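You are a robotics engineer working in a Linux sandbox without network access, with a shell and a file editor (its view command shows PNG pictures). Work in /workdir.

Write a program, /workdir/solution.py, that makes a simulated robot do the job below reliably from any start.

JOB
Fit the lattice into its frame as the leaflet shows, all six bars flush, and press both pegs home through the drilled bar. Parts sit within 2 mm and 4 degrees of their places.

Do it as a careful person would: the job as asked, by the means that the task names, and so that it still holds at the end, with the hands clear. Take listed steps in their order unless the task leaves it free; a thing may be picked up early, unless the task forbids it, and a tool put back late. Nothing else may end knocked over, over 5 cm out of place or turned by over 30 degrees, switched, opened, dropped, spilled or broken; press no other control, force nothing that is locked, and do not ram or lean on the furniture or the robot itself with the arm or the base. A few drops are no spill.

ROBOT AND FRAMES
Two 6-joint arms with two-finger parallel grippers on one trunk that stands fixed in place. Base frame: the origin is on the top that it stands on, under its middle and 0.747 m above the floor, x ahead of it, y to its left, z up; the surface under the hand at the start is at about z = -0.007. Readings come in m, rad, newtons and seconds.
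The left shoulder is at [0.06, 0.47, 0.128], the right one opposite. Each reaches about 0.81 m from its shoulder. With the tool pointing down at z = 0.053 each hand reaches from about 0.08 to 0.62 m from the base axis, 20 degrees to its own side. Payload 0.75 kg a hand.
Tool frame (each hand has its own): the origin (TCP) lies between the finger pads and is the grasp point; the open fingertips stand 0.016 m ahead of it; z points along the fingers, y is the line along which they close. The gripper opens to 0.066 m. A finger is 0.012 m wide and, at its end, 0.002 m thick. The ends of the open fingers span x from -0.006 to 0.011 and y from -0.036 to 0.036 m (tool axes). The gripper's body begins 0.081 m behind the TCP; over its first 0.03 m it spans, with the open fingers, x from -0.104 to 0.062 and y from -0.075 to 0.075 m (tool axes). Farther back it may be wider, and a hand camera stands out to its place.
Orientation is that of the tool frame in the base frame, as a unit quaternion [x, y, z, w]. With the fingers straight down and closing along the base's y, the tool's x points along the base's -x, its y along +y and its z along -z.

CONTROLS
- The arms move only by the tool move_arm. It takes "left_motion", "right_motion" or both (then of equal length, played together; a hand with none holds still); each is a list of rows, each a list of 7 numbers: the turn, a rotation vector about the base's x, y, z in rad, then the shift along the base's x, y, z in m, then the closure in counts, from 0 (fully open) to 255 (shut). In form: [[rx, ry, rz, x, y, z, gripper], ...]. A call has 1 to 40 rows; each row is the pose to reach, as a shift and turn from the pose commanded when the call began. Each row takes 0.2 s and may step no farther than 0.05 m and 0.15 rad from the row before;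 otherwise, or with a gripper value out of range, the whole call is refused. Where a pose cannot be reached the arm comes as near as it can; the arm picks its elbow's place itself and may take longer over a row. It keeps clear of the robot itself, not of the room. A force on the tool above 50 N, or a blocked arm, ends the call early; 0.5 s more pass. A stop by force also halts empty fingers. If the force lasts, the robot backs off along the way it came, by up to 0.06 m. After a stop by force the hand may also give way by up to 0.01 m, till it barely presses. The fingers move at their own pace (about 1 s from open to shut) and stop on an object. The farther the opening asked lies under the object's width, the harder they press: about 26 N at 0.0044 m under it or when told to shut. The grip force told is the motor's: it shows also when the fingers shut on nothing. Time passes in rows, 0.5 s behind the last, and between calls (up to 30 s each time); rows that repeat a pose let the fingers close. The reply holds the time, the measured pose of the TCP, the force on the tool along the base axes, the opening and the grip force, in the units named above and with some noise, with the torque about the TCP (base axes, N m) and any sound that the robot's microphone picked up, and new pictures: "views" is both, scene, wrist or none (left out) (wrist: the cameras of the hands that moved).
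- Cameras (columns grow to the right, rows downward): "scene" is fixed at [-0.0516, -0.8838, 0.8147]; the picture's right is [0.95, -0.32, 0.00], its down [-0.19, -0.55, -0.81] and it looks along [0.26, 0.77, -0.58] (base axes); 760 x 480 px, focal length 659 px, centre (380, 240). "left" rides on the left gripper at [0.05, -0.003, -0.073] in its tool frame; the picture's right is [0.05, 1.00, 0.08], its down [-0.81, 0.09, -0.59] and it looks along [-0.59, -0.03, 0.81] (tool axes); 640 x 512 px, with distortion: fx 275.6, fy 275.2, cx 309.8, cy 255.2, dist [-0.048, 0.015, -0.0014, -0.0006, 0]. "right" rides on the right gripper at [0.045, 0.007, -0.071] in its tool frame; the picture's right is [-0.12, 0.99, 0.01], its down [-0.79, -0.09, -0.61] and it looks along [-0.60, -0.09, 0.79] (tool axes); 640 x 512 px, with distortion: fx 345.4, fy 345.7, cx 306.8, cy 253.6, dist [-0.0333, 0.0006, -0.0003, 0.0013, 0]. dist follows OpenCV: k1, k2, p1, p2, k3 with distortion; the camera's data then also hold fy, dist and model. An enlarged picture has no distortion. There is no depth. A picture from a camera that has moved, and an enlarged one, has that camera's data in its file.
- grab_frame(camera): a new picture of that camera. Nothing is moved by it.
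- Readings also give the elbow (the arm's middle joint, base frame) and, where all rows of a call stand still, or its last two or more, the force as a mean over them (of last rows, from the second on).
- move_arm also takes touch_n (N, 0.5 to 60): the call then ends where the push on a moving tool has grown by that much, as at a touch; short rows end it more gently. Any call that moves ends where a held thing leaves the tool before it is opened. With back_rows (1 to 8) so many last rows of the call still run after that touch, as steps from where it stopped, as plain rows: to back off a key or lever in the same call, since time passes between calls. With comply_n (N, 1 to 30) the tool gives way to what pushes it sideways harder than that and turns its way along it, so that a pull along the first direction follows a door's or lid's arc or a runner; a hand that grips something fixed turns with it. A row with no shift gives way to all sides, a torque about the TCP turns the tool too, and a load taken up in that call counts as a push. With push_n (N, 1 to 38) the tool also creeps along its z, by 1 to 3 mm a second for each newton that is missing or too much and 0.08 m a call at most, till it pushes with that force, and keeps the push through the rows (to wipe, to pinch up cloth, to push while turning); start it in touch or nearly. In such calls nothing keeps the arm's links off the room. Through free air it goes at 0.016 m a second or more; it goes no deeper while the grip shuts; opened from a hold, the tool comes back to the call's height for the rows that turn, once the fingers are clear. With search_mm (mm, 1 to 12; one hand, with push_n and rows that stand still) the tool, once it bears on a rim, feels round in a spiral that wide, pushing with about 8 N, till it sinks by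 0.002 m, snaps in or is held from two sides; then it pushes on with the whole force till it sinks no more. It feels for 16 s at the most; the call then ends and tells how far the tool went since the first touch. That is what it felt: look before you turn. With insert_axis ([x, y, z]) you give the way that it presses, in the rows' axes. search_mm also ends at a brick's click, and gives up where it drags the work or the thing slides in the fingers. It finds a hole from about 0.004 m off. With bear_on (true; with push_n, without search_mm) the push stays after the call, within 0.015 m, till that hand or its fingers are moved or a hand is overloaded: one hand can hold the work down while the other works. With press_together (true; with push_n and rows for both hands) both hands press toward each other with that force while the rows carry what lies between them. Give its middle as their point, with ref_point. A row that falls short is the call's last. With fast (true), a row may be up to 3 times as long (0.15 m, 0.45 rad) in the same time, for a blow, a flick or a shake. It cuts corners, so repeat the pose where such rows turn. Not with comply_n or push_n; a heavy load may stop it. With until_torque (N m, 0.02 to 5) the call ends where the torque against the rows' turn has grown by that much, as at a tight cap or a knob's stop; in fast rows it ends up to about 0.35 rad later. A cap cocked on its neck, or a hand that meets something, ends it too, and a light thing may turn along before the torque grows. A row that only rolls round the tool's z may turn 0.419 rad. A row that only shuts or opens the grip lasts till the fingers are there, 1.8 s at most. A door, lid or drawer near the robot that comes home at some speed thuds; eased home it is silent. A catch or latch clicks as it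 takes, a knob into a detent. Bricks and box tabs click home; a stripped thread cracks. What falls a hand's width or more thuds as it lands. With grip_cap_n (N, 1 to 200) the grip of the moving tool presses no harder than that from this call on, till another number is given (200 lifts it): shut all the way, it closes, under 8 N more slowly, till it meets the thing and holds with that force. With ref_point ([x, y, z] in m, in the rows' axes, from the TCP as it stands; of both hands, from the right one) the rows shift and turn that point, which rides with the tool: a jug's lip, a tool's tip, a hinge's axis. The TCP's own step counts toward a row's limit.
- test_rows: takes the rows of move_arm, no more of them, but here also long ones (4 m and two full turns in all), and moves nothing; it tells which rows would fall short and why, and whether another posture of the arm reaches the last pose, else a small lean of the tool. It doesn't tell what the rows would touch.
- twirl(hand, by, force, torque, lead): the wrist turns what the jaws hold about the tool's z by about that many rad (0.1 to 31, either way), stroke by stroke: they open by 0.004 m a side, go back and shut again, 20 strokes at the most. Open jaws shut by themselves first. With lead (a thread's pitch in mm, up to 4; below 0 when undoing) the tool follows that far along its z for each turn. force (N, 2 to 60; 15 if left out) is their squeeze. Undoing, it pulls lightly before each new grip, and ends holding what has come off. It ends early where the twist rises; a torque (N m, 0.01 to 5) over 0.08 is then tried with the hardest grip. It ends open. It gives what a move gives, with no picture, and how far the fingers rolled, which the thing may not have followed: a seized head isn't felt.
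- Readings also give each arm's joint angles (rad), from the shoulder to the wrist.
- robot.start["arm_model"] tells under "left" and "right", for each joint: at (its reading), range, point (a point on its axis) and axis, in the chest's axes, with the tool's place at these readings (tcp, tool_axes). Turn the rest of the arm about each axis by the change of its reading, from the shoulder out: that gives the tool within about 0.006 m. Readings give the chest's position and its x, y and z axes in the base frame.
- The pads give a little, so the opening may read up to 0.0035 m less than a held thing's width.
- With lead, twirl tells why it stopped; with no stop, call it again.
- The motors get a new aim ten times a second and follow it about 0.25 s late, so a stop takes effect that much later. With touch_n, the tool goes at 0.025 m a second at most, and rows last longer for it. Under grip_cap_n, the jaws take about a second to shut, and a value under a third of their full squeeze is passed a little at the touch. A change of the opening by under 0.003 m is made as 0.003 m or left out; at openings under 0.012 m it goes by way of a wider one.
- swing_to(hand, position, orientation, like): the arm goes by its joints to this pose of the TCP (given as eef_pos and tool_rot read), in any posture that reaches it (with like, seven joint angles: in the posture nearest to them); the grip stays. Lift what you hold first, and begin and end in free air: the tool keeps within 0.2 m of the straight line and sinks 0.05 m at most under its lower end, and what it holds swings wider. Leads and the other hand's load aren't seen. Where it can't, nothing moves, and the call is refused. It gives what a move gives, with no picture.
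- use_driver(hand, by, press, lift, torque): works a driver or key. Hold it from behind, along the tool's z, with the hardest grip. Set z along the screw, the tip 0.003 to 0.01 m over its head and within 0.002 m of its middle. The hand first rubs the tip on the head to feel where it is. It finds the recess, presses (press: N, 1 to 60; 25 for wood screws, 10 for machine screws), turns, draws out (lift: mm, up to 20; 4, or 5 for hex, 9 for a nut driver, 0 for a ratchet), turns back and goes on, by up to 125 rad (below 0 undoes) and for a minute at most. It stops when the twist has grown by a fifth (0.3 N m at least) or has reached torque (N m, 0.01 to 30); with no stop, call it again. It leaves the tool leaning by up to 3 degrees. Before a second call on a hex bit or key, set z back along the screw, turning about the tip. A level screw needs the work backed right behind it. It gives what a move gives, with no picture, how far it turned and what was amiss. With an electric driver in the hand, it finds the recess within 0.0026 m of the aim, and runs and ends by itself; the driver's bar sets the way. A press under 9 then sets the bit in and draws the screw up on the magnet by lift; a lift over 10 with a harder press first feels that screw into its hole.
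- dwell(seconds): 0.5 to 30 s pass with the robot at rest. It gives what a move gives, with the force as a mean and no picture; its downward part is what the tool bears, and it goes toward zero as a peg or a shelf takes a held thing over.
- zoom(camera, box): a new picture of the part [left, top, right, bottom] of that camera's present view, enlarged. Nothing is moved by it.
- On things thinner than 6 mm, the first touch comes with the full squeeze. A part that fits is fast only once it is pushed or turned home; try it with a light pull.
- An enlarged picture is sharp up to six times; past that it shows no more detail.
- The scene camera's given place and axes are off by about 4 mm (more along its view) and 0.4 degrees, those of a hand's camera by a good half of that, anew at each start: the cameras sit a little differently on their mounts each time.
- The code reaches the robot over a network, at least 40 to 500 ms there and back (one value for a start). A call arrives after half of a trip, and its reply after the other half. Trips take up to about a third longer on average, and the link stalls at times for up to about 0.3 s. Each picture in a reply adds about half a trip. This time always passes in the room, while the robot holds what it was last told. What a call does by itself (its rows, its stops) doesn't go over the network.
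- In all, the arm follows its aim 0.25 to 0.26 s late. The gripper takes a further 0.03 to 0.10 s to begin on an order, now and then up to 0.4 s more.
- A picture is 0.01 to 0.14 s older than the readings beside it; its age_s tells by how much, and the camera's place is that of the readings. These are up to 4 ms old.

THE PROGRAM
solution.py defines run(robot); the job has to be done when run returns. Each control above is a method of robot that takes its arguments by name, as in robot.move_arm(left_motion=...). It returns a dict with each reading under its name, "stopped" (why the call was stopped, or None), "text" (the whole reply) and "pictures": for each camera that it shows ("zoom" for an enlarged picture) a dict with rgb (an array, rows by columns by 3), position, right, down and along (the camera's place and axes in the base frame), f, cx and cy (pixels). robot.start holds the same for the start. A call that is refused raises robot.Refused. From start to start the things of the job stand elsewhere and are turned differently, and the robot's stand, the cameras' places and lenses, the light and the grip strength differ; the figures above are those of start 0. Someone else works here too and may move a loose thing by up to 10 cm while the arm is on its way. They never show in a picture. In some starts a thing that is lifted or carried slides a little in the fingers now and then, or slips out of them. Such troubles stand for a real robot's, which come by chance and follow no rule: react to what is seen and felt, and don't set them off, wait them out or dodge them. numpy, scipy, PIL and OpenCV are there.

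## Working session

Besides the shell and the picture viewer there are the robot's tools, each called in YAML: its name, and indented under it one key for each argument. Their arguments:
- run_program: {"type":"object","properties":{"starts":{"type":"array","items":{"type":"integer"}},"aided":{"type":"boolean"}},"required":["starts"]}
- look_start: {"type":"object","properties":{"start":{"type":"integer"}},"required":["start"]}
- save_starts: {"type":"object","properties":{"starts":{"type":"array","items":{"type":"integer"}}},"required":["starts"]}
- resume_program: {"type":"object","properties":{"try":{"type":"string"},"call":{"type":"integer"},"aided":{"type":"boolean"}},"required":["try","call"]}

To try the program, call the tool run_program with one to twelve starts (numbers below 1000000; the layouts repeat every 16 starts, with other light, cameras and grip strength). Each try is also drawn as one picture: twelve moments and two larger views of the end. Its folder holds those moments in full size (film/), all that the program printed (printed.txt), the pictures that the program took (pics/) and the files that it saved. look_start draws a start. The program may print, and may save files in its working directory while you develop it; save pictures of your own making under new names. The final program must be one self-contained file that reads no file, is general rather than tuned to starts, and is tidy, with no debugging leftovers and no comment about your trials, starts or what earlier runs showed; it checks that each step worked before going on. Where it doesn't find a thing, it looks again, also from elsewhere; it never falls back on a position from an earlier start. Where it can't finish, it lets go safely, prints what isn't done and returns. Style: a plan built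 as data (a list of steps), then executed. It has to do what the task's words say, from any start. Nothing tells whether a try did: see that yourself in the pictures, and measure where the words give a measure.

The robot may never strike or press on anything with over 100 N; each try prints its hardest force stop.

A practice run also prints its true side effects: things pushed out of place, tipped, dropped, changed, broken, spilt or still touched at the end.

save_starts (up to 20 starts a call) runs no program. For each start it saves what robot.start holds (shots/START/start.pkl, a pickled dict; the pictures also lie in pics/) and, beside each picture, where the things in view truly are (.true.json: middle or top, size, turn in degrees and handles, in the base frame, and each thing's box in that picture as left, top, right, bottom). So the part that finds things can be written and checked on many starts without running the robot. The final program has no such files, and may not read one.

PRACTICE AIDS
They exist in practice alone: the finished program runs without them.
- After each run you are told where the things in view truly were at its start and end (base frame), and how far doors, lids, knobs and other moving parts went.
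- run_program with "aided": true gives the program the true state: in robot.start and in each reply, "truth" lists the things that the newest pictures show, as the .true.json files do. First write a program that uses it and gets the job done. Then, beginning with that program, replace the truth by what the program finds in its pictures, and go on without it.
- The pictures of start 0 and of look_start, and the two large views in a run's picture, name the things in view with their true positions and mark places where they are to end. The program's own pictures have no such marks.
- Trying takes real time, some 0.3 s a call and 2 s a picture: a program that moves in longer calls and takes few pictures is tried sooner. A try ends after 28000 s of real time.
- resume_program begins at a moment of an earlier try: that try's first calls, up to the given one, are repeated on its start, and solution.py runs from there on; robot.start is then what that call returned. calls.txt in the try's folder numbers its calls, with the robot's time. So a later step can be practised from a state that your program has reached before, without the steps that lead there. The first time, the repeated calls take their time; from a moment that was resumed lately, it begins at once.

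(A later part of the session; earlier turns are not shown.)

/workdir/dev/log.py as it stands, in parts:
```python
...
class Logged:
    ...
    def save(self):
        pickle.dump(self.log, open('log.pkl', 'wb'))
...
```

run_program:
  starts: [7,23]
  aided: true

```text
start 7: the program ran to its end; ended at 260 s after 258 calls; force stops 0; side effects: none; picture: runs/004_start7/film.png
truly, at the start (base frame, m): lattice frame middle [0.317, 0.042, 0.007], turned -82.0 degrees; pale lattice bar middle [0.356, 0.414, 0.007], turned 22.0 degrees; pale lattice bar middle [0.301, 0.257, 0.007], turned 6.0 degrees; pale lattice bar middle [0.295, -0.219, 0.007], turned -176.0 degrees; brown lattice bar middle [0.32, -0.118, 0.007], turned 5.0 degrees; drilled lattice bar middle [0.346, -0.176, 0.007], turned -3.0 degrees; brown lattice bar middle [0.297, 0.219, 0.007], turned -177.0 degrees; dark peg middle [0.145, 0.344, 0.024], turned -48.0 degrees; dark peg middle [0.187, 0.341, 0.024], turned 171.0 degrees; guide bar middle [0.507, -0.47, 0.003], turned -86.0 degrees; brass spacer middle [0.375, -0.306, 0.006], turned -113.0 degrees; short rail blank middle [0.262, -0.575, 0.006], turned -51.0 degrees; drill jig leaflet middle [0.668, -0.511, 0.132], turned -83.0 degrees; peg block middle [0.166, 0.343, 0.006], turned -4.0 degrees; bush block middle [0.412, -0.768, 0.005], turned 7.0 degrees
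truly, at the end (base frame, m): lattice frame middle [0.317, 0.042, 0.007], turned -82.0 degrees; pale lattice bar middle [0.356, 0.414, 0.007], turned 22.0 degrees; pale lattice bar middle [0.301, 0.257, 0.007], turned 6.0 degrees; pale lattice bar middle [0.295, -0.219, 0.007], turned -176.0 degrees; brown lattice bar middle [0.32, -0.118, 0.007], turned 5.0 degrees; drilled lattice bar middle [0.346, -0.176, 0.007], turned -3.0 degrees; brown lattice bar middle [0.297, 0.219, 0.007], turned -177.0 degrees; dark peg middle [0.145, 0.344, 0.024], turned -48.0 degrees; dark peg middle [0.187, 0.341, 0.024], turned 171.0 degrees; guide bar middle [0.507, -0.47, 0.003], turned -86.0 degrees; brass spacer middle [0.375, -0.306, 0.006], turned -113.0 degrees; short rail blank middle [0.262, -0.575, 0.006], turned -51.0 degrees; peg block middle [0.166, 0.343, 0.006], turned -4.0 degrees; drill jig leaflet middle [0.668, -0.511, 0.132], turned -83.0 degrees; bush block middle [0.412, -0.768, 0.005], turned 7.0 degrees; lattice leaflet middle [0.591, -0.001, 0.132], turned -86.0 degrees
(row 2: the arm is stretched; short by 0.073 m and 0.0 rad; no clear posture reaches the last pose from here)', 'truth': [{'name': 'lattice frame', 'centre': [0.317, 0.042, 0.007], 'size': [0.248, 0.248, 0.024], 'yaw': -82.0, 'tilt': 0, 'foot_top_z': [-0.005, 0.019]}, {'name': 'pale lattice bar', 'centre': [0.356, 0.414, 0.007], 'size': [0.248, 0.016, 0.024], 'yaw': 22.0, 'tilt': 0, 'foot_top_z': [-0.005, 0.019]}, {'name': 'pale lattice bar', 'centre': [0.301, 0.257, 0.007], 'size': [0.248, 0.016, 0.024], 'yaw': 6.0, 'tilt': 0, 'foot_top_z': [-0.005, 0.019]}, {'name': 'pale lattice bar', 'centre': [0.295, -0.219, 0.007], 'size': [0.248, 0.016, 0.024], 'yaw': -176.0, 'tilt': 0, 'foot_top_z':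 [-0.005, 0.019]}, {'name': 'brown lattice bar', 'centre': [0.32, -0.118, 0.007], 'size': [0.248, 0.016, 0.024], 'yaw': 5.0, 'tilt': 0, 'foot_top_z': [-0.005, 0.019]}, {'name': 'drilled lattice bar', 'centre': [0.346, -0.176, 0.007], 'size': [0.248, 0.016, 0.024], 'yaw': -3.0, 'tilt': 0, 'foot_top_z': [-0.005, 0.019]}, {'name': 'brown lattice bar', 'centre': [0.297, 0.219, 0.007], 'size': [0.248, 0.016, 0.024], 'yaw': -177.0, 'tilt': 0, 'foot_top_z': [-0.005, 0.019]}, {'name': 'dark peg', 'centre': [0.145, 0.344, 0.024], 'size': [0.008, 0.008, 0.036], 'yaw': -48.0, 'tilt': 0, 'foot_top_z': [0.006, 0.041]}, {'name': 'dark peg', 'centre': [0.187, 0.341, 0.024], 'size': [0.008, 0.008, 0.036], 'yaw': 171.0, 'tilt': 0, 'foot_top_z': [0.006, 0.041]}, {'name': 'guide bar', 'centre': [0.507, -0.47, 0.003], 'size': [0.296, 0.033, 0.016], 'yaw': -86.0, 'tilt': 0, 'foot_top_z': [-0.005, 0.011]}, {'name': 'brass spacer', 'centre': [0.375, -0.306, 0.006], 'size': [0.021, 0.021, 0.022], 'yaw': -113.0, 'tilt': 0, 'foot_top_z': [-0.005, 0.017]}, {'name': 'short rail blank', 'centre': [0.262, -0.575, 0.006], 'size': [0.191, 0.014, 0.021], 'yaw': -51.0, 'tilt': 0, 'foot_top_z': [-0.005, 0.016]}, {'name': 'lattice leaflet', 'centre': [0.591, -0.001, 0.132], 'size': [0.434, 0.199, 0.274], 'yaw': -86.0, 'tilt': 0, 'foot_top_z': [-0.005, 0.269]}, {'name': 'drill jig leaflet', 'centre': [0.668, -0.511, 0.132], 'size': [0.434, 0.199, 0.274], 'yaw': -83.0, 'tilt': 0, 'foot_top_z': [-0.005, 0.269]}, {'name': 'peg block', 'centre': [0.166, 0.343, 0.006], 'size': [0.084, 0.038, 0.021], 'yaw': -4.0, 'tilt': 0, 'foot_top_z': [-0.005, 0.016]}, {'name': 'bush block', 'centre': [0.412, -0.768, 0.005], 'size': [0.122, 0.034, 0.021], 'yaw': 7.0, 'tilt': 0, 'foot_top_z': [-0.005, 0.016]}], 'pictures': {}}

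start 23: the program crashed; ended at 0 s after 1 calls; force stops 0; side effects: none; picture: runs/004_start23/film.png
truly, at the start (base frame, m): lattice frame middle [0.317, 0.042, 0.007], turned -82.0 degrees; pale lattice bar middle [0.356, 0.414, 0.007], turned 22.0 degrees; pale lattice bar middle [0.301, 0.257, 0.007], turned 6.0 degrees; pale lattice bar middle [0.295, -0.219, 0.007], turned -176.0 degrees; brown lattice bar middle [0.32, -0.118, 0.007], turned 5.0 degrees; drilled lattice bar middle [0.346, -0.176, 0.007], turned -3.0 degrees; brown lattice bar middle [0.297, 0.219, 0.007], turned -177.0 degrees; peg block middle [0.166, 0.343, 0.006], turned -4.0 degrees; lattice leaflet middle [0.591, -0.001, 0.132], turned -86.0 degrees; brass spacer middle [0.375, -0.306, 0.006], turned -113.0 degrees; red wedge middle [0.256, 0.722, 0.021], turned -78.0 degrees; brass spacer middle [0.285, -0.376, 0.006], turned -67.0 degrees; dowel block middle [0.095, 0.67, 0.007], turned 8.0 degrees
truly, at the end (base frame, m): lattice frame middle [0.317, 0.042, 0.007], turned -82.0 degrees; pale lattice bar middle [0.356, 0.414, 0.007], turned 22.0 degrees; pale lattice bar middle [0.301, 0.257, 0.007], turned 6.0 degrees; pale lattice bar middle [0.295, -0.219, 0.007], turned -176.0 degrees; brown lattice bar middle [0.32, -0.118, 0.007], turned 5.0 degrees; drilled lattice bar middle [0.346, -0.176, 0.007], turned -3.0 degrees; brown lattice bar middle [0.297, 0.219, 0.007], turned -177.0 degrees; peg block middle [0.166, 0.343, 0.006], turned -4.0 degrees; lattice leaflet middle [0.591, -0.001, 0.132], turned -86.0 degrees; brass spacer middle [0.375, -0.306, 0.006], turned -113.0 degrees; red wedge middle [0.256, 0.722, 0.021], turned -78.0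 degrees; brass spacer middle [0.285, -0.376, 0.006], turned -67.0 degrees; dowel block middle [0.095, 0.67, 0.007], turned 8.0 degrees
Traceback (most recent call last):
  File "solution.py", line 43, in run
    o=a.swing([0.30,0.10,0.15],ori(0)); print(o['text'])
  File "solution.py", line 30, in swing
    o=s.r.swing_to(hand=s.h,position=list(map(float,p)),orientation=Ro.from_matrix(R).as_quat().tolist()); s.p=np.array(p,float);s.R=R; return o
  File "solution.py", line 18, in g
    r = f(**kw)
Refused: it found no way there; nothing moved
```

```bash
cd /workdir; cut -c1-400 runs/004_start7/printed.txt | head -60; cat > dev/an1.py <<'EOF'
import pickle,numpy as np,sys
from scipy.spatial.transform import Rotation as Ro
np.set_printoptions(precision=1,suppress=True,linewidth=200)
L=pickle.load(open(sys.argv[1]+'/log.pkl','rb'))
M=L[0][2]['arm_model']['left']
J=[0,1,3,4,5,6]
def fk(q,jac=False):
    R=np.eye(3);t=np.zeros(3);ax=[];pt=[]
    for k,j in enumerate(J):
        a=np.array(M['axis'][j]);a/=np.linalg.norm(a);p=np.array(M['point'][j])
        ax.append(R@a);pt.append(R@p+t)
        Rj=Ro.from_rotvec(a*(q[k]-M['at'][j])).as_matrix()
        t=t+R@(p-Rj@p);R=R@Rj
    p=R@M['tcp']+t; Rt=R@Ro.from_matrix(np.array(M['tool_axes']).T).as_matrix()
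    if jac: return p+[0,0,.128],Rt,np.array([np.r_[np.cross(a,p-c),a] for a,c in zip(ax,pt)]).T
    return p+[0,0,.128],Rt
def ik(p,R,q):
    q=np.array(q)
    for i in range(20):
        a,B,Jm=fk(q,True)
        q=q+np.linalg.solve(Jm,np.r_[p-a,Ro.from_matrix(R@B.T).as_rotvec()])
    return q
k=0
for n,kw,o in L[1:]:
    if n=='note': print(kw);continue
    if n=='swing_to': p=np.array(kw['position']);R=Ro.from_quat(kw['orientation']).as_matrix()
    elif n=='move_arm': r=kw['left_motion'][-1];p=p+r[3:6];R=Ro.from_rotvec(r[:3]).as_matrix()@R
    else: continue
    k+=1
    q=np.array(o['left_joint angles'])[J]
    qc=ik(p,R,q)
    if k%int(sys.argv[2])==0 or k<3 or k>240: print(p*1e3,(o['left_eef_pos']-p)*1e3,q*1e3,(q-qc)*1e3,o['left_ft_force'])
EOF
python3 dev/an1.py runs/004_start7 3
```

```text
clock: 1.3
left_eef_pos: [0.2975, 0.1049, 0.1422]
left_tool_rot: [0.004, 1.0, 0.013, -0.009]
left_ft_force: [-5.8, 8.5, -3.3]
left_torque: [0.07, 0.07, -0.11]
left_opening: 0.066
left_gripper_force: 0.1
left_joint angles: [0.993, 0.305, 0.0, 1.449, 0.002, 1.421, 0.986]
left_elbow: [0.14, 0.3471, 0.396]
right_eef_pos: [0.3942, -0.4696, 0.202]
right_tool_rot: [0.001, 1.0, -0.002, -0.011]
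right_ft_force: [-2.0, -0.1, -0.4]
right_torque: [0.03, -0.09, -0.02]
right_opening: 0.066
right_gripper_force: 0.2
right_joint angles: [0.003, -0.065, 0.0, 1.735, -0.003, 1.494, 0.003]
right_elbow: [0.1, -0.4698, 0.4312]
chest position: [-0.0, -0.0001, 0.1278]
chest axes: [[1.0, 0.0, 0.0], [0.0, 1.0, 0.0], [0.0, 0.0, 1.0]]
clock: 4.0
left_eef_pos: [0.2981, 0.1045, 0.1417]
left_tool_rot: [0.003, 1.0, 0.012, -0.009]
left_ft_force: [-4.1, 7.6, -1.5]
left_mean force: [-4.6, 7.73, -1.75]
left_torque: [0.06, 0.04, -0.12]
left_opening: 0.066
left_gripper_force: 0.0
left_joint angles: [0.993, 0.307, 0.0, 1.449, 0.002, 1.417, 0.986]
left_elbow: [0.14, 0.3471, 0.396]
right_eef_pos: [0.3942, -0.4695, 0.2021]
right_tool_rot: [0.001, 1.0, -0.002, -0.011]
right_ft_force: [-2.4, -0.4, -1.2]
right_mean force: [-2.0, 0.02, -1.01]
right_torque: [0.02, -0.08, -0.01]
right_opening: 0.066
right_gripper_force: 0.2
right_joint angles: [0.003, -0.065, 0.0, 1.735, -0.003, 1.494, 0.003]
right_elbow: [0.1, -0.4698, 0.4312]
chest position: [-0.0, -0.0001, 0.1278]
chest axes: [[1.0, 0.0, 0.0], [0.0, 1.0, 0.0], [0.0, 0.0, 1.0]]
clock: 5.5
left_eef_pos: [0.2988, 0.0669, 0.0615]
left_tool_rot: [0.002, 1.0, 0.012, -0.008]
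left_ft_force: [-5.5, 8.6, 0.4]
left_torque: [0.07, 0.0, -0.15]
left_opening: 0.066
left_gripper_force: 0.1
left_joint angles: [1.035, 0.487, 0.0, 1.438, 0.002, 1.246, 1.031]
left_elbow: [0.1582, 0.3041, 0.3649]
right_eef_pos: [0.3942, -0.4695, 0.2021]
right_tool_rot: [0.001, 1.0, -0.002, -0.011]
right_ft_force: [-1.9, -0.2, -0.6]
right_torque: [0.02, -0.11, -0.05]
right_opening: 0.066
right_gripper_force: 0.1
right_joint angles: [0.003, -0.065, 0.0, 1.735, -0.003, 1.494, 0.003]
right_elbow: [0.1, -0.4698, 0.4312]
left joints allow a turn about the tool's z of: [4.014, -1.92]
chest position: [-0.0, -0.0001, 0.1278]
chest axes: [[1.0, 0.0, 0.0], [0.0, 1.0, 0.0], [0.0, 0.0, 1.0]]
[300. 100. 150.] [-2.5  4.9 -7.8] [ 993.  305. 1449.    2. 1421.  986.] [-2.4  7.5 16.2  1.4  9.3 -8.4] [-5.8, 8.5, -3.3]
[300.  60.  70.] [-1.2  6.9 -8.5] [1035.  487. 1438.    2. 1246. 1031.] [-6.2  7.6 17.5  1.3  4.  -9.2] [-5.5, 8.6, 0.4]
{'tag': 'stair', 'ax': 0}
[301.  60.  70.] [-1.3  5.5 -9. ] [1035.  492. 1431.    2. 1246. 1031.] [-4.4 10.9 13.2  1.3  2.9 -7.3] [-5.3, 9.1, -1.3]
[304.  60.  70.] [-3.5  4.2 -9.2] [1035.  497. 1422.    2. 1250. 1031.] [ 1.  10.9 12.7  1.3  3.5 -1.9] [-5.2, 8.3, -0.8]
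[307.  60.  70.] [-5.5  3.7 -9.9] [1033.  503. 1419.    2. 1250. 1030.] [ 4.4 11.7 18.3  1.3  0.   2.5] [-5.5, 8.6, -0.4]
[310.  60.  70.] [-4.9  3.7 -9.5] [1028.  506. 1408.    2. 1255. 1025.] [ 4.7  9.6 16.   1.3  1.5  2.8] [-5.5, 9.0, -0.9]
[311.  60.  70.] [-4.5  3.5 -9.4] [1025.  510. 1403.    2. 1257. 1023.] [ 3.5 11.8 13.9  1.4  2.3  2.6] [-4.9, 7.1, 0.2]
[308.  60.  70.] [-1.3  3.2 -9.4] [1025.  510. 1403.    2. 1255. 1023.] [-1.8 17.   5.2  1.3  3.8 -2.8] [1.8, -1.3, 1.4]
[305.  60.  70.] [ 1.8  3.1 -9.8] [1025.  510. 1405.    2. 1253. 1023.] [-7.2 22.2 -1.5  1.3  5.3 -8.1] [3.7, -5.6, 1.3]
[302.  60.  70.] [  1.7   3.8 -12.4] [1030.  510. 1414.    2. 1250. 1026.] [ -7.6  27.2  -1.    1.3   5.8 -10.5] [5.4, -7.4, -0.5]
[299.  60.  70.] [  1.9   4.  -14. ] [1035.  510. 1421.    2. 1248. 1031.] [ -8.1  32.2  -2.3   1.3   7.2 -11. ] [5.6, -6.2, -1.5]
[296.  60.  70.] [  1.6   4.  -15.9] [1040.  508. 1429.    2. 1243. 1037.] [ -8.5  35.1  -2.6   1.3   5.5 -10.4] [6.2, -8.9, -2.3]
[293.  60.  70.] [  1.7   4.2 -15.2] [1045.  503. 1436.    2. 1241. 1042.] [ -9.   35.   -3.7   1.3   6.7 -11. ] [7.0, -10.0, -1.9]
[290.  60.  70.] [  2.1   3.8 -15.5] [1051.  499. 1442.    2. 1239. 1049.] [-8.6 35.8 -5.6  1.3  7.9 -9.5] [6.3, -9.4, -1.5]
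[289.  60.  70.] [  0.7   4.3 -15.5] [1056.  494. 1450.    2. 1236. 1052.] [-5.4 32.4 -0.3  1.3  6.  -8.4] [7.3, -9.8, -1.1]
[292.  60.  70.] [ -2.3   4.3 -15.5] [1056.  494. 1450.    2. 1236. 1052.] [ 0.1 27.6  7.7  1.3  2.8 -2.8] [0.5, -1.1, -2.9]
[295.  60.  70.] [ -5.6   4.7 -15.5] [1056.  494. 1450.    2. 1237. 1052.] [ 5.6 22.8 15.7  1.3  0.6  2.7] [-2.5, 2.7, -3.0]
[298.  60.  70.] [ -4.9   4.1 -12.3] [1049.  494. 1440.    2. 1243. 1047.] [ 4.1 17.9 13.9  1.3  3.3  3.2] [-5.9, 6.2, -1.1]
{'tag': 'stair', 'ax': 1}
[300.  61.  70.] [ -4.8   3.  -11.3] [1045.  494. 1436.    2. 1244. 1042.] [ 4.8 17.4 10.7  1.3  3.9  2.9] [-4.9, 4.8, -0.8]
[300.  64.  70.] [ -3.7   0.5 -11.6] [1042.  494. 1438.    2. 1241. 1040.] [ 5.1 25.8 -1.4  1.3  6.6  4.1] [3.7, -8.2, 0.0]
[300.  67.  70.] [ -3.6   0.4 -14.6] [1038.  494. 1449.    2. 1236. 1035.] [ 4.3 34.2 -4.3  1.3  7.1  2.4] [5.8, -9.4, -1.6]
[300.  70.  70.] [ -3.2  -0.1 -14.1] [1037.  487. 1457.    2. 1234. 1033.] [  6.6  35.5 -10.1   1.3  10.6   3.7] [4.8, -9.7, -1.2]
[300.  71.  70.] [ -3.7   2.1 -15.2] [1033.  480. 1475.    2. 1225. 1030.] [ 3.7 31.3  3.4  1.3  3.4  1.8] [5.7, -8.9, -1.3]
[300.  68.  70.] [ -3.9   5.4 -14.8] [1033.  480. 1473.    2. 1229. 1030.] [ 0.4 23.  15.1  1.3  2.  -1.5] [-2.8, 4.2, -2.7]
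[300.  65.  70.] [ -2.3   6.  -10.8] [1033.  480. 1459.    2. 1237. 1030.] [-2.9 14.6 14.9  1.3  4.5 -4.8] [-3.9, 7.4, -1.0]
[300.  62.  70.] [-0.8  6.2 -8.8] [1033.  483. 1447.    2. 1241. 1030.] [-6.1  9.2 17.   1.3  2.8 -8. ] [-4.4, 9.1, -0.6]
[300.  59.  70.] [-0.5  5.7 -8.4] [1037.  492. 1428.    2. 1248. 1033.] [-5.3  9.7 12.2  1.3  4.1 -8.2] [-4.9, 8.8, 0.1]
[300.  56.  70.] [-0.1  6.9 -8.5] [1038.  499. 1419.    2. 1251. 1035.] [-7.5  8.1 17.6  1.3  1.3 -9.4] [-5.9, 10.0, -0.5]
[300.  53.  70.] [ 0.1  7.4 -8.7] [1040.  506. 1405.    2. 1257. 1037.] [ -8.6   6.5  18.2   1.3   1.4 -10.5] [-4.9, 9.7, -1.2]
[300.  50.  70.] [ 0.1  7.4 -8.4] [1044.  515. 1391.    2. 1264. 1040.] [ -7.7   6.7  19.    1.3   2.3 -10.6] [-4.9, 10.2, -1.3]
[300.  49.  70.] [-0.1  5.8 -8.9] [1045.  522. 1381.    2. 1265. 1044.] [-7.7 10.8 13.9  1.3  1.3 -7.6] [-1.7, 5.5, 0.6]
[300.  52.  70.] [ 0.4  2.1 -9.6] [1045.  522. 1384.    2. 1258. 1045.] [-4.6 19.6  2.1  1.3  0.4 -3.6] [3.7, -4.2, 1.8]
[300.  55.  70.] [ -0.5   0.9 -11.8] [1045.  522. 1393.    2. 1255. 1045.] [-1.5 28.3 -3.6  1.3  3.3 -0.4] [4.1, -6.9, 0.6]
[300.  58.  70.] [ -2.4   0.9 -16.1] [1045.  522. 1408.    2. 1248. 1045.] [ 1.6 36.9 -3.   1.3  2.2  2.7] [5.5, -10.7, -1.1]
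{'tag': 'stair', 'ax': 2}
[300.  60.  71.] [ -3.5   0.8 -16.2] [1045.  513. 1419.    2. 1246. 1045.] [ 3.8 34.7  0.1  1.3  1.3  4.8] [3.6, -9.2, -2.1]
[300.  60.  74.] [ -3.8   1.3 -16.6] [1045.  508. 1419.    2. 1251. 1045.] [ 3.8 33.   5.1  1.3 -2.1  4.8] [4.5, -8.0, -1.0]
[300.  60.  77.] [ -4.7   2.5 -17.9] [1047.  503. 1419.    2. 1260. 1045.] [ 5.8 31.2 10.3  1.3 -1.4  4.8] [2.7, -6.3, -2.3]
[300.  60.  80.] [ -5.2   4.4 -19.5] [1045.  501. 1419.    2. 1271. 1044.] [ 3.8 32.4 15.5  1.3  1.2  3.8] [-0.4, -1.8, -4.3]
[300.  60.  81.] [ -5.5   5.  -19.2] [1045.  499. 1419.    2. 1274. 1044.] [ 3.8 31.4 17.3  1.3  1.4  3.8] [-0.4, 0.0, -3.8]
[300.  60.  78.] [ -4.7   3.7 -16.4] [1045.  499. 1419.    2. 1267. 1044.] [ 3.8 28.3 12.   1.3  2.8  3.8] [0.9, -4.3, -1.8]
[300.  60.  75.] [ -3.8   2.2 -13.5] [1045.  499. 1419.    2. 1258. 1044.] [ 3.8 25.1  6.8  1.3  2.2  3.8] [1.3, -2.8, -0.6]
[300.  60.  72.] [ -3.2   1.  -10.6] [1045.  499. 1419.    2. 1251. 1044.] [ 3.8 21.8  1.8  1.3  3.5  3.8] [3.1, -5.3, 1.3]
[300.  60.  69.] [-2.5  0.  -7.9] [1045.  499. 1421.    2. 1243. 1044.] [ 3.8 18.4 -1.2  1.3  3.8  3.8] [2.2, -6.2, 1.7]
[300.  60.  66.] [-2.6  0.1 -6.7] [1045.  499. 1426.    2. 1236. 1044.] [ 3.8 15.  -1.   1.3  5.1  3.9] [0.6, -3.8, 1.6]
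[300.  60.  63.] [-2.8  0.4 -5.6] [1045.  499. 1433.    2. 1227. 1044.] [ 3.8 11.5  1.3  1.3  4.3  3.9] [-0.1, -1.5, 2.2]
[300.  60.  60.] [-2.5 -0.3 -4.3] [1045.  501. 1436.    2. 1216. 1044.] [ 3.8  9.9 -0.3  1.3  1.5  3.9] [1.0, -2.1, 3.2]
[300.  60.  59.] [-2.6  0.3 -6.1] [1045.  503. 1442.    2. 1211. 1044.] [ 3.8 10.7  4.1  1.3 -0.8  3.9] [0.8, -1.1, 1.5]
[300.  60.  62.] [-3.4  1.4 -9.2] [1045.  503. 1442.    2. 1218. 1044.] [ 3.8 14.3  8.7  1.3 -2.   3.9] [0.1, -1.1, -0.3]
[300.  60.  65.] [ -3.9   2.9 -12.1] [1045.  503. 1442.    2. 1225. 1044.] [ 3.8 17.8 13.4  1.3 -3.2  3.9] [-3.8, 2.7, -0.7]
[300.  60.  68.] [ -5.    4.4 -14.7] [1045.  503. 1442.    2. 1234. 1044.] [ 3.8 21.3 18.2  1.3 -2.4  3.8] [-2.6, 2.9, -2.9]
{'tag': 'stairR', 'ax': 0}
[300.  60.  70.] [ -5.4   5.2 -15.6] [1045.  503. 1436.    0. 1244. 1044.] [ 2.5 20.1 21.2  2.5 -5.4  1.6] [-2.2, 3.6, -2.5]
[300.  60.  70.] [ -3.6   5.3 -11.7] [1045.  503. 1422.   -9. 1262. 1044.] [-1.3  9.8 24.4  2.9 -9.9 -5.1] [-3.8, 6.4, -2.0]
[300.  60.  70.] [-1.6  5.2 -8.4] [1045.  510. 1401.  -17. 1288. 1054.] [-5.   6.3 20.7  4.1 -6.4 -1.3] [-5.6, 9.2, -0.2]
[300.  60.  70.] [-0.5  4.7 -8.1] [1045.  515. 1391.  -21. 1295. 1054.] [-3.8 14.8  4.9 -3.   8.1  0.7] [-1.8, 4.7, 1.1]
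[300.  60.  70.] [ -0.2   1.9 -10.7] [1045.  515. 1400.  -14. 1271. 1052.] [-0.  25.3 -3.4 -5.2  6.6  5.1] [3.6, -6.0, 0.5]
[300.  60.  70.] [ -2.5   1.2 -15.5] [1045.  513. 1419.   -2. 1244. 1045.] [ 3.8 33.6 -1.5 -2.7  2.   4.8] [5.4, -10.2, -1.6]
[300.  60.  70.] [ -3.7   1.  -15.9] [1044.  506. 1433.   10. 1229. 1037.] [ 6.6 36.7 -4.6 -0.4  9.4  4. ] [5.2, -9.9, -1.2]
[300.  60.  70.] [ -3.5   1.4 -14.7] [1038.  492. 1452.   19. 1204. 1026.] [ 4.5 32.6 -2.4 -1.5  6.7  0.6] [5.1, -10.9, -0.9]
[300.  60.  70.] [ -3.6   1.2 -15.7] [1037.  489. 1461.   26. 1192. 1023.] [ 4.8 32.9  1.   2.1  2.1  0.2] [5.5, -10.3, -1.6]
[300.  60.  70.] [ -2.9   4.3 -15.5] [1035.  489. 1461.   16. 1204. 1021.] [-1.1 23.  17.8  2.3 -8.2 -9.5] [1.9, -3.4, -2.3]
[300.  60.  70.] [ -2.1   6.2 -11.7] [1035.  489. 1447.    7. 1232. 1033.] [-5.  12.9 20.8  3.1 -2.5 -4.8] [-3.2, 6.6, -1.6]
{'tag': 'stairR', 'ax': 1}
[300.  60.  70.] [-2.   4.7 -8. ] [1035.  492. 1428.   10. 1253. 1037.] [-1.9  8.5 14.1 -1.5  2.2  4.6] [-5.3, 9.2, -0.9]
[300.  60.  70.] [-3.7  3.5 -8.7] [1035.  499. 1419.   21. 1264. 1025.] [ 4.6  9.4 15.2 -6.6 -0.1  4. ] [-5.3, 8.6, -0.8]
[300.  60.  70.] [-4.9  3.1 -8.6] [1031.  503. 1414.   40. 1272. 1014.] [ 7.   7.  20.4 -3.5 -5.6  4. ] [-6.8, 8.5, -1.0]
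[300.  60.  70.] [-3.6  3.5 -8.6] [1031.  503. 1412.   33. 1272. 1014.] [ 0.6 13.4  8.2  5.4  7.9 -7. ] [-1.8, 5.1, 0.0]
[300.  60.  70.] [  0.4   2.9 -10.2] [1031.  503. 1417.   17. 1251. 1023.] [-5.9 19.5  3.1  5.5  0.2 -9.4] [2.4, -3.6, 1.1]
[300.  60.  70.] [  0.4   2.6 -11.8] [1038.  503. 1422.   -2. 1244. 1037.] [-5.4 25.5 -1.9  2.8  6.4 -7.1] [4.5, -6.5, 0.7]
[300.  60.  70.] [  0.9   2.9 -14.2] [1042.  503. 1431.  -12. 1229. 1044.] [ -8.   31.4  -2.8   9.5   4.4 -12.3] [6.1, -9.5, 0.0]
[300.  60.  70.] [ -0.1   4.7 -16. ] [1051.  497. 1450.  -37. 1213. 1065.] [-5.6 31.   6.3  1.4  1.1 -3.9] [3.1, -3.9, -1.5]
[300.  60.  70.] [ -0.3   4.6 -16. ] [1052.  494. 1452.  -38. 1211. 1066.] [-2.4 26.2 11.6 -5.3 -5.1  1.4] [2.4, -3.5, -1.8]
[300.  60.  70.] [ -4.4   4.9 -15.5] [1052.  494. 1450.  -19. 1225. 1059.] [ 4.2 20.4 19.5 -3.1 -3.9  6.8] [-2.5, 3.9, -3.1]
[300.  60.  70.] [ -4.8   5.  -12.3] [1047.  494. 1438.   -7. 1243. 1051.] [ 5.8 14.6 17.5 -7.7  1.  10.8] [-4.0, 5.5, -1.1]
{'tag': 'stairR', 'ax': 2}
[300.  60.  70.] [ -4.3   3.9 -10.8] [1045.  494. 1435.    0. 1244. 1051.] [ 3.8 14.6 14.4 -0.7  2.  -7.2] [-4.5, 6.1, -1.0]
[300.  60.  70.] [ -4.3   4.  -10.8] [1045.  494. 1435.    0. 1244. 1068.] [ 3.8 14.6 14.4 -0.7  2.1 -8.1] [-3.7, 5.6, -1.4]
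[300.  60.  70.] [ -4.5   4.4 -10.8] [1045.  494. 1435.    0. 1246. 1084.] [ 3.8 14.6 14.4 -0.7  4.1  1.9] [-4.4, 6.9, -1.2]
[300.  60.  70.] [ -4.    4.  -10.8] [1045.  494. 1435.   -2. 1244. 1070.] [ 3.8 14.6 14.4 -2.7  2.1  5.9] [-4.5, 6.4, -0.4]
[300.  60.  70.] [ -4.2   4.3 -10.8] [1045.  494. 1435.   -2. 1246. 1058.] [ 3.8 14.6 14.4 -2.7  4.  11.8] [-4.9, 7.4, -1.1]
[300.  60.  70.] [ -4.1   4.2 -10.8] [1045.  494. 1435.   -2. 1246. 1042.] [ 3.8 14.6 14.5 -2.7  4.  13.8] [-4.5, 7.3, -1.2]
[300.  60.  70.] [ -3.6   2.7 -10.8] [1045.  494. 1435.    0. 1237. 1023.] [ 3.8 14.6 14.5 -0.6 -5.  12.8] [1.6, -3.2, 1.2]
[300.  60.  70.] [ -3.6   2.7 -10.8] [1045.  494. 1435.    0. 1237. 1000.] [ 3.8 14.6 14.5 -0.6 -5.   7.8] [-1.2, 1.3, -1.0]
[300.  60.  70.] [ -3.6   2.7 -10.8] [1045.  494. 1435.    0. 1237. 1000.] [  3.8  14.6  14.5  -0.6  -5.  -10.2] [-0.8, 1.4, -0.2]
[300.  60.  70.] [ -3.6   2.7 -10.8] [1045.  494. 1435.    0. 1237. 1023.] [ 3.8 14.6 14.5 -0.7 -5.  -5.2] [-0.4, 0.3, -0.9]
[300.  60.  70.] [ -3.6   2.7 -10.8] [1045.  494. 1435.    0. 1237. 1025.] [ 3.8 14.6 14.5 -0.7 -5.  -9.2] [-0.3, -1.0, -0.3]
[300.  60.  70.] [ -3.6   2.7 -10.8] [1045.  494. 1435.    0. 1237. 1031.] [ 3.8 14.6 14.5 -0.7 -5.  -9.2] [-0.4, 2.1, -0.8]
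{'tag': 'views'}
[280.  60. 160.] [-2.9  2.5 -8.3] [ 937.  569. 1056.  349. 1796.  962.] [ 4.8  4.6 20.9 -7.4 -3.  -5.5] [-8.0, 10.6, -3.7]
[250.  60. 160.] [  0.2   0.6 -14.5] [1133.  360. 1354.    7. 1461. 1127.] [-3.9 29.4  4.6  6.3 -0.9 -8.9] [6.0, -11.3, 1.3]
[300. 100. 160.] [-3.9  0.8 -7.6] [1009.  639.  939.  -16. 2025.  -42.] [ 5.1  6.4 21.7  4.5 -3.3  7.1] [-8.6, 11.9, -3.1]
[310. 120. 160.] [ -1.4  -0.5 -12.5] [ 956.  283. 1463.   -7. 1429. -473.] [ 5.2 28.   1.4 -6.5  3.3  8.1] [6.1, -9.4, 1.1]
[317.  42.  80.] [-2.4  7.4 -8.4] [1030.  555. 1286.   -7. 1330. -403.] [-0.3  2.7 23.7 -6.6  2.4 -1.3] [-4.9, 9.8, -1.6]
[317.  42.  45.] [ 0.8  2.6 -4.1] [1028.  599. 1319.   -7. 1237. -403.] [-2.3  9.7 -0.9 -6.6  3.9 -1.4] [1.7, -1.1, 3.2]
[317.  42.  80.] [ -3.3   5.9 -21.6] [1030.  588. 1276.    2. 1330. 1159.] [-0.  35.6 13.9  1.3  2.7 -9.6] [-0.1, -0.2, -4.6]
[317.  42.  45.] [-0.3  1.1 -5.5] [1028.  600. 1319.    2. 1234. 1164.] [-2.  10.6 -0.7  1.3  1.2 -4.6] [1.4, -1.8, 2.9]
[317.  42. 100.] [ -2.1   4.9 -20.9] [1030.  569. 1237.    0. 1382. 2733.] [ 0.  33.1 14.9 -0.3 -0.9 -6.5] [0.9, -1.9, -4.2]
[317.  42. 100.] [ -2.    4.  -18.9] [1030.  565. 1234.    2. 1382. 1173.] [-0.  28.7 12.6  1.3 -2.2  4.3] [0.4, -2.0, -2.4]
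[317.  42. 100.] [ -1.5   4.3 -17.5] [1030.  565. 1232.   -3. 1388. -389.] [-0.3 28.8 10.4 -2.6  3.5 12.7] [-1.4, 2.7, -3.3]
[340.  42. 120.] [ -4.    1.8 -10.3] [  997.   583.  1108.    -2.  1473. -2009.] [ 5.4 10.2 16.1 -1.2 -3.5  2.1] [-7.7, 9.8, -1.4]
[300. 200. 200.] [ 0.3 -3.8 -9.5] [ 909.  127. 1548. -108. 1628. -675.] [ 5.1 28.4 -4.2  0.4 -0.6 -8.5] [6.2, -8.3, 1.2]
[300. 300. 250.] [-0.5 -0.7 -6. ] [ 665.  126. 1457.  -77. 2101. -155.] [ 5.7 13.1 10.9 -3.8 -1.4 -7.7] [-4.1, 2.7, -4.9]
```

```bash
cd /workdir; python3 dev/an1.py runs/004_start7 1 | sed -E 's/\[[^]]*,[^]]*\]$//' > /tmp/a.txt; sed -n '4,51p' /tmp/a.txt | cut -c17-; echo; grep -n tag /tmp/a.txt; sed -n '217,248p' /tmp/a.txt | cut -c17-
```

```text
 [-1.3  5.5 -9. ] [1035.  492. 1431.    2. 1246. 1031.] [-4.4 10.9 13.2  1.3  2.9 -7.3] 
 [-1.8  4.6 -8.7] [1035.  494. 1426.    2. 1248. 1031.] [-2.6 11.2 11.   1.3  3.8 -5.5] 
 [-2.5  4.1 -8.4] [1035.  496. 1422.    2. 1250. 1031.] [-0.8 11.5  9.9  1.3  4.6 -3.7] 
 [-3.5  4.2 -9.2] [1035.  497. 1422.    2. 1250. 1031.] [ 1.  10.9 12.7  1.3  3.5 -1.9] 
 [-4.3  3.5 -9.1] [1035.  499. 1421.    2. 1250. 1031.] [ 2.8 11.2 14.5  1.3  2.3 -0.1] 
 [-5.2  3.5 -9.9] [1035.  501. 1419.    2. 1250. 1030.] [ 4.6 11.5 15.4  1.3  1.2  0.7] 
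 [-5.5  3.7 -9.9] [1033.  503. 1419.    2. 1250. 1030.] [ 4.4 11.7 18.3  1.3  0.   2.5] 
 [ -5.5   3.3 -10. ] [1033.  503. 1415.    2. 1250. 1030.] [ 6.2 10.  17.2  1.3 -1.2  4.2] 
 [-5.6  3.1 -9.2] [1031.  504. 1410.    2. 1255. 1028.] [ 6.   9.3 15.1  1.3  2.7  4. ] 
 [-4.9  3.7 -9.5] [1028.  506. 1408.    2. 1255. 1025.] [ 4.7  9.6 16.   1.3  1.5  2.8] 
 [-5.3  3.5 -9.4] [1026.  508. 1407.    2. 1255. 1025.] [ 4.5  9.8 17.9  1.4  0.3  4.6] 
 [-5.6  3.4 -9.4] [1026.  510. 1403.    2. 1257. 1023.] [ 6.3 10.1 16.9  1.4  1.1  4.3] 
 [-4.5  3.5 -9.4] [1025.  510. 1403.    2. 1257. 1023.] [ 3.5 11.8 13.9  1.4  2.3  2.6] 
 [-3.4  3.5 -9.4] [1025.  510. 1403.    2. 1257. 1023.] [ 1.7 13.6 11.   1.3  3.5  0.8] 
 [-2.4  3.4 -9.4] [1025.  510. 1403.    2. 1257. 1023.] [-0.  15.3  8.1  1.3  4.7 -1. ] 
 [-1.3  3.2 -9.4] [1025.  510. 1403.    2. 1255. 1023.] [-1.8 17.   5.2  1.3  3.8 -2.8] 
 [-0.3  3.2 -9.4] [1025.  510. 1403.    2. 1255. 1023.] [-3.6 18.7  2.3  1.3  5.  -4.5] 
 [ 0.9  3.  -9.5] [1025.  510. 1403.    2. 1253. 1023.] [-5.4 20.5 -0.6  1.3  4.2 -6.3] 
 [ 1.8  3.1 -9.8] [1025.  510. 1405.    2. 1253. 1023.] [-7.2 22.2 -1.5  1.3  5.3 -8.1] 
 [  1.7   3.4 -10.8] [1026.  510. 1407.    2. 1253. 1025.] [-8.  23.9 -2.3  1.3  6.5 -7.9] 
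 [  2.3   3.3 -10.9] [1028.  510. 1408.    2. 1253. 1025.] [-7.8 25.5 -4.1  1.3  7.6 -9.7] 
 [  1.7   3.8 -12.4] [1030.  510. 1414.    2. 1250. 1026.] [ -7.6  27.2  -1.    1.3   5.8 -10.5] 
 [  0.8   3.4 -12.8] [1033.  510. 1415.    2. 1250. 1030.] [-6.4 28.9 -2.8  1.3  6.9 -8.3] 
 [  1.4   4.3 -14. ] [1033.  510. 1421.    2. 1248. 1030.] [ -8.2  30.6   0.5   1.3   6.  -10.2] 
 [  1.9   4.  -14. ] [1035.  510. 1421.    2. 1248. 1031.] [ -8.1  32.2  -2.3   1.3   7.2 -11. ] 
 [  1.    3.3 -14.9] [1038.  510. 1422.    2. 1246. 1035.] [-6.9 33.9 -4.1  1.3  6.3 -8.8] 
 [  1.1   3.8 -15.4] [1040.  510. 1426.    2. 1244. 1037.] [-6.7 35.5 -2.8  1.3  5.4 -8.6] 
 [  1.6   4.  -15.9] [1040.  508. 1429.    2. 1243. 1037.] [ -8.5  35.1  -2.6   1.3   5.5 -10.4] 
 [  1.9   4.4 -15.7] [1042.  504. 1433.    2. 1241. 1038.] [ -8.4  32.8  -1.3   1.3   4.6 -11.3] 
 [  0.8   4.1 -15.2] [1045.  503. 1436.    2. 1241. 1042.] [-7.2 33.4 -1.   1.3  5.6 -9.1] 
 [  1.7   4.2 -15.2] [1045.  503. 1436.    2. 1241. 1042.] [ -9.   35.   -3.7   1.3   6.7 -11. ] 
 [  1.1   4.1 -15.7] [1049.  501. 1442.    2. 1239. 1047.] [-6.9 34.6 -0.3  1.3  5.8 -7.8] 
 [  1.1   3.7 -15.8] [1051.  501. 1442.    2. 1239. 1049.] [-6.7 36.2 -3.   1.3  6.8 -7.6] 
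 [  2.1   3.8 -15.5] [1051.  499. 1442.    2. 1239. 1049.] [-8.6 35.8 -5.6  1.3  7.9 -9.5] 
 [  1.7   3.5 -15.1] [1054.  497. 1445.    2. 1237. 1052.] [-7.4 35.4 -5.3  1.3  7.  -8.4] 
 [  1.7   4.3 -15.5] [1056.  494. 1450.    2. 1236. 1052.] [ -7.3  34.   -2.9   1.3   7.  -10.2] 
 [  0.7   4.3 -15.5] [1056.  494. 1450.    2. 1236. 1052.] [-5.4 32.4 -0.3  1.3  6.  -8.4] 
 [ -0.3   4.3 -15.5] [1056.  494. 1450.    2. 1236. 1052.] [-3.6 30.8  2.4  1.3  4.9 -6.5] 
 [ -1.3   4.3 -15.5] [1056.  494. 1450.    2. 1236. 1052.] [-1.7 29.2  5.   1.3  3.8 -4.6] 
 [ -2.3   4.3 -15.5] [1056.  494. 1450.    2. 1236. 1052.] [ 0.1 27.6  7.7  1.3  2.8 -2.8] 
 [ -3.5   4.5 -15.5] [1056.  494. 1450.    2. 1236. 1052.] [ 2.  26.  10.3  1.3  1.7 -1. ] 
 [ -4.5   4.5 -15.5] [1056.  494. 1450.    2. 1236. 1052.] [ 3.8 24.4 13.   1.3  0.6  0.9] 
 [ -5.6   4.7 -15.5] [1056.  494. 1450.    2. 1237. 1052.] [ 5.6 22.8 15.7  1.3  0.6  2.7] 
 [ -5.8   4.7 -14.8] [1054.  494. 1449.    2. 1239. 1051.] [ 5.5 21.1 17.4  1.3  1.5  3.6] 
 [ -5.1   4.  -12.6] [1051.  494. 1442.    2. 1243. 1049.] [ 4.3 19.5 13.2  1.3  4.4  3.4] 
 [ -4.9   4.1 -12.3] [1049.  494. 1440.    2. 1243. 1047.] [ 4.1 17.9 13.9  1.3  3.3  3.2] 
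 [ -5.3   3.2 -11.3] [1049.  494. 1436.    2. 1244. 1047.] [ 5.9 16.2 12.7  1.3  3.2  5. ] 
 [ -5.6   3.7 -11.1] [1047.  494. 1436.    2. 1244. 1044.] [ 5.8 14.6 15.5  1.3  2.   3.8] 

3:{'tag': 'stair', 'ax': 0}
52:{'tag': 'stair', 'ax': 1}
101:{'tag': 'stair', 'ax': 2}
150:{'tag': 'stairR', 'ax': 0}
183:{'tag': 'stairR', 'ax': 1}
216:{'tag': 'stairR', 'ax': 2}
249:{'tag': 'views'}
 [ -4.    4.  -10.9] [1047.  494. 1435.   -7. 1243. 1051.] [ 5.8 14.6 14.4 -7.7  1.   4.8] 
 [ -4.2   3.7 -10.8] [1045.  494. 1435.    0. 1243. 1051.] [ 3.8 14.6 14.4 -0.7  1.  -1.2] 
 [ -4.3   3.9 -10.8] [1045.  494. 1435.    0. 1244. 1051.] [ 3.8 14.6 14.4 -0.7  2.  -7.2] 
 [ -4.3   3.9 -10.8] [1045.  494. 1435.    0. 1244. 1056.] [ 3.8 14.6 14.4 -0.7  2.1 -8.1] 
 [ -4.2   3.9 -10.8] [1045.  494. 1435.    0. 1244. 1061.] [ 3.8 14.6 14.4 -0.7  2.1 -9.1] 
 [ -4.3   4.  -10.8] [1045.  494. 1435.    0. 1244. 1068.] [ 3.8 14.6 14.4 -0.7  2.1 -8.1] 
 [ -4.3   4.1 -10.8] [1045.  494. 1435.    0. 1244. 1075.] [ 3.8 14.6 14.4 -0.7  2.1 -7.1] 
 [ -4.4   4.2 -10.8] [1045.  494. 1435.    0. 1246. 1084.] [ 3.8 14.6 14.4 -0.7  4.1 -4.1] 
 [ -4.5   4.4 -10.8] [1045.  494. 1435.    0. 1246. 1084.] [ 3.8 14.6 14.4 -0.7  4.1  1.9] 
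 [ -4.5   4.4 -10.8] [1045.  494. 1435.    0. 1246. 1084.] [ 3.8 14.6 14.4 -0.7  4.1  7.9] 
 [ -3.8   3.7 -10.8] [1045.  494. 1435.   -2. 1243. 1077.] [ 3.8 14.6 14.4 -2.7  1.1  6.9] 
 [ -4.    4.  -10.8] [1045.  494. 1435.   -2. 1244. 1070.] [ 3.8 14.6 14.4 -2.7  2.1  5.9] 
 [ -4.    4.  -10.8] [1045.  494. 1435.   -2. 1244. 1068.] [ 3.8 14.6 14.4 -2.7  2.   9.8] 
 [ -4.1   4.1 -10.8] [1045.  494. 1435.   -2. 1244. 1061.] [ 3.8 14.6 14.4 -2.7  2.   8.8] 
 [ -4.2   4.3 -10.8] [1045.  494. 1435.   -2. 1246. 1058.] [ 3.8 14.6 14.4 -2.7  4.  11.8] 
 [ -4.4   4.5 -10.9] [1045.  494. 1435.   -2. 1246. 1052.] [ 3.8 14.6 14.5 -2.7  4.  11.8] 
 [ -3.8   3.9 -11. ] [1045.  494. 1435.   -2. 1243. 1047.] [ 3.8 14.6 14.5 -2.7  1.  12.8] 
 [ -4.1   4.2 -10.8] [1045.  494. 1435.   -2. 1246. 1042.] [ 3.8 14.6 14.5 -2.7  4.  13.8] 
 [ -4.6   3.1 -11. ] [1045.  494. 1435.    3. 1241. 1028.] [ 3.8 14.6 14.5  2.3 -1.   5.8] 
 [ -3.6   2.7 -10.8] [1045.  494. 1435.    0. 1237. 1028.] [ 3.8 14.6 14.5 -0.6 -5.  11.8] 
 [ -3.6   2.7 -10.8] [1045.  494. 1435.    0. 1237. 1023.] [ 3.8 14.6 14.5 -0.6 -5.  12.8] 
 [ -3.6   2.7 -10.8] [1045.  494. 1435.    0. 1237. 1014.] [ 3.8 14.6 14.5 -0.6 -5.   9.8] 
 [ -3.6   2.7 -10.8] [1045.  494. 1435.    0. 1237. 1007.] [ 3.8 14.6 14.5 -0.6 -5.   8.8] 
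 [ -3.6   2.7 -10.8] [1045.  494. 1435.    0. 1237. 1000.] [ 3.8 14.6 14.5 -0.6 -5.   7.8] 
 [ -3.6   2.7 -10.8] [1045.  494. 1435.    0. 1237. 1000.] [ 3.8 14.6 14.5 -0.6 -5.   1.8] 
 [ -3.6   2.7 -10.8] [1045.  494. 1435.    0. 1237. 1000.] [ 3.8 14.6 14.5 -0.6 -5.  -4.2] 
 [ -3.6   2.7 -10.8] [1045.  494. 1435.    0. 1237. 1000.] [  3.8  14.6  14.5  -0.6  -5.  -10.2] 
 [ -3.6   2.7 -10.8] [1045.  494. 1435.    0. 1237. 1009.] [ 3.8 14.6 14.5 -0.6 -5.  -7.2] 
 [ -3.6   2.7 -10.8] [1045.  494. 1435.    0. 1237. 1018.] [ 3.8 14.6 14.5 -0.7 -5.  -4.2] 
 [ -3.6   2.7 -10.8] [1045.  494. 1435.    0. 1237. 1023.] [ 3.8 14.6 14.5 -0.7 -5.  -5.2] 
 [ -3.6   2.7 -10.8] [1045.  494. 1435.    0. 1237. 1025.] [ 3.8 14.6 14.5 -0.7 -5.  -9.2] 
 [ -3.6   2.7 -10.8] [1045.  494. 1435.    0. 1237. 1031.] [ 3.8 14.6 14.5 -0.7 -5.  -9.2] 
```

```bash
cd /workdir; cat > dev/mont.py <<'EOF'
import sys
from PIL import Image, ImageDraw
def mont(fs,out,cols=3,w=512):
    ims=[Image.open(f).convert('RGB') if isinstance(f,str) else Image.fromarray(f) for f in fs]
    h=max(int(i.height*w/i.width) for i in ims)
    M=Image.new('RGB',(cols*w,h*((len(ims)+cols-1)//cols)))
    for j,i in enumerate(ims):
        t=i.resize((w,int(i.height*w/i.width)),Image.LANCZOS)
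        if isinstance(fs[j],str): ImageDraw.Draw(t).text((3,3),fs[j].split('/')[-1],fill=(255,255,0))
        M.paste(t,(w*(j%cols),h*(j//cols)))
    M.save(out)
if __name__=='__main__': mont(sys.argv[4:],sys.argv[1],int(sys.argv[2]),int(sys.argv[3]))
EOF
python3 dev/mont.py v/a.png 3 512 $(ls runs/004_start7/pics/*left.png | sed -n '2,3p;5,9p;14,15p')
```

```text
(no output)
```

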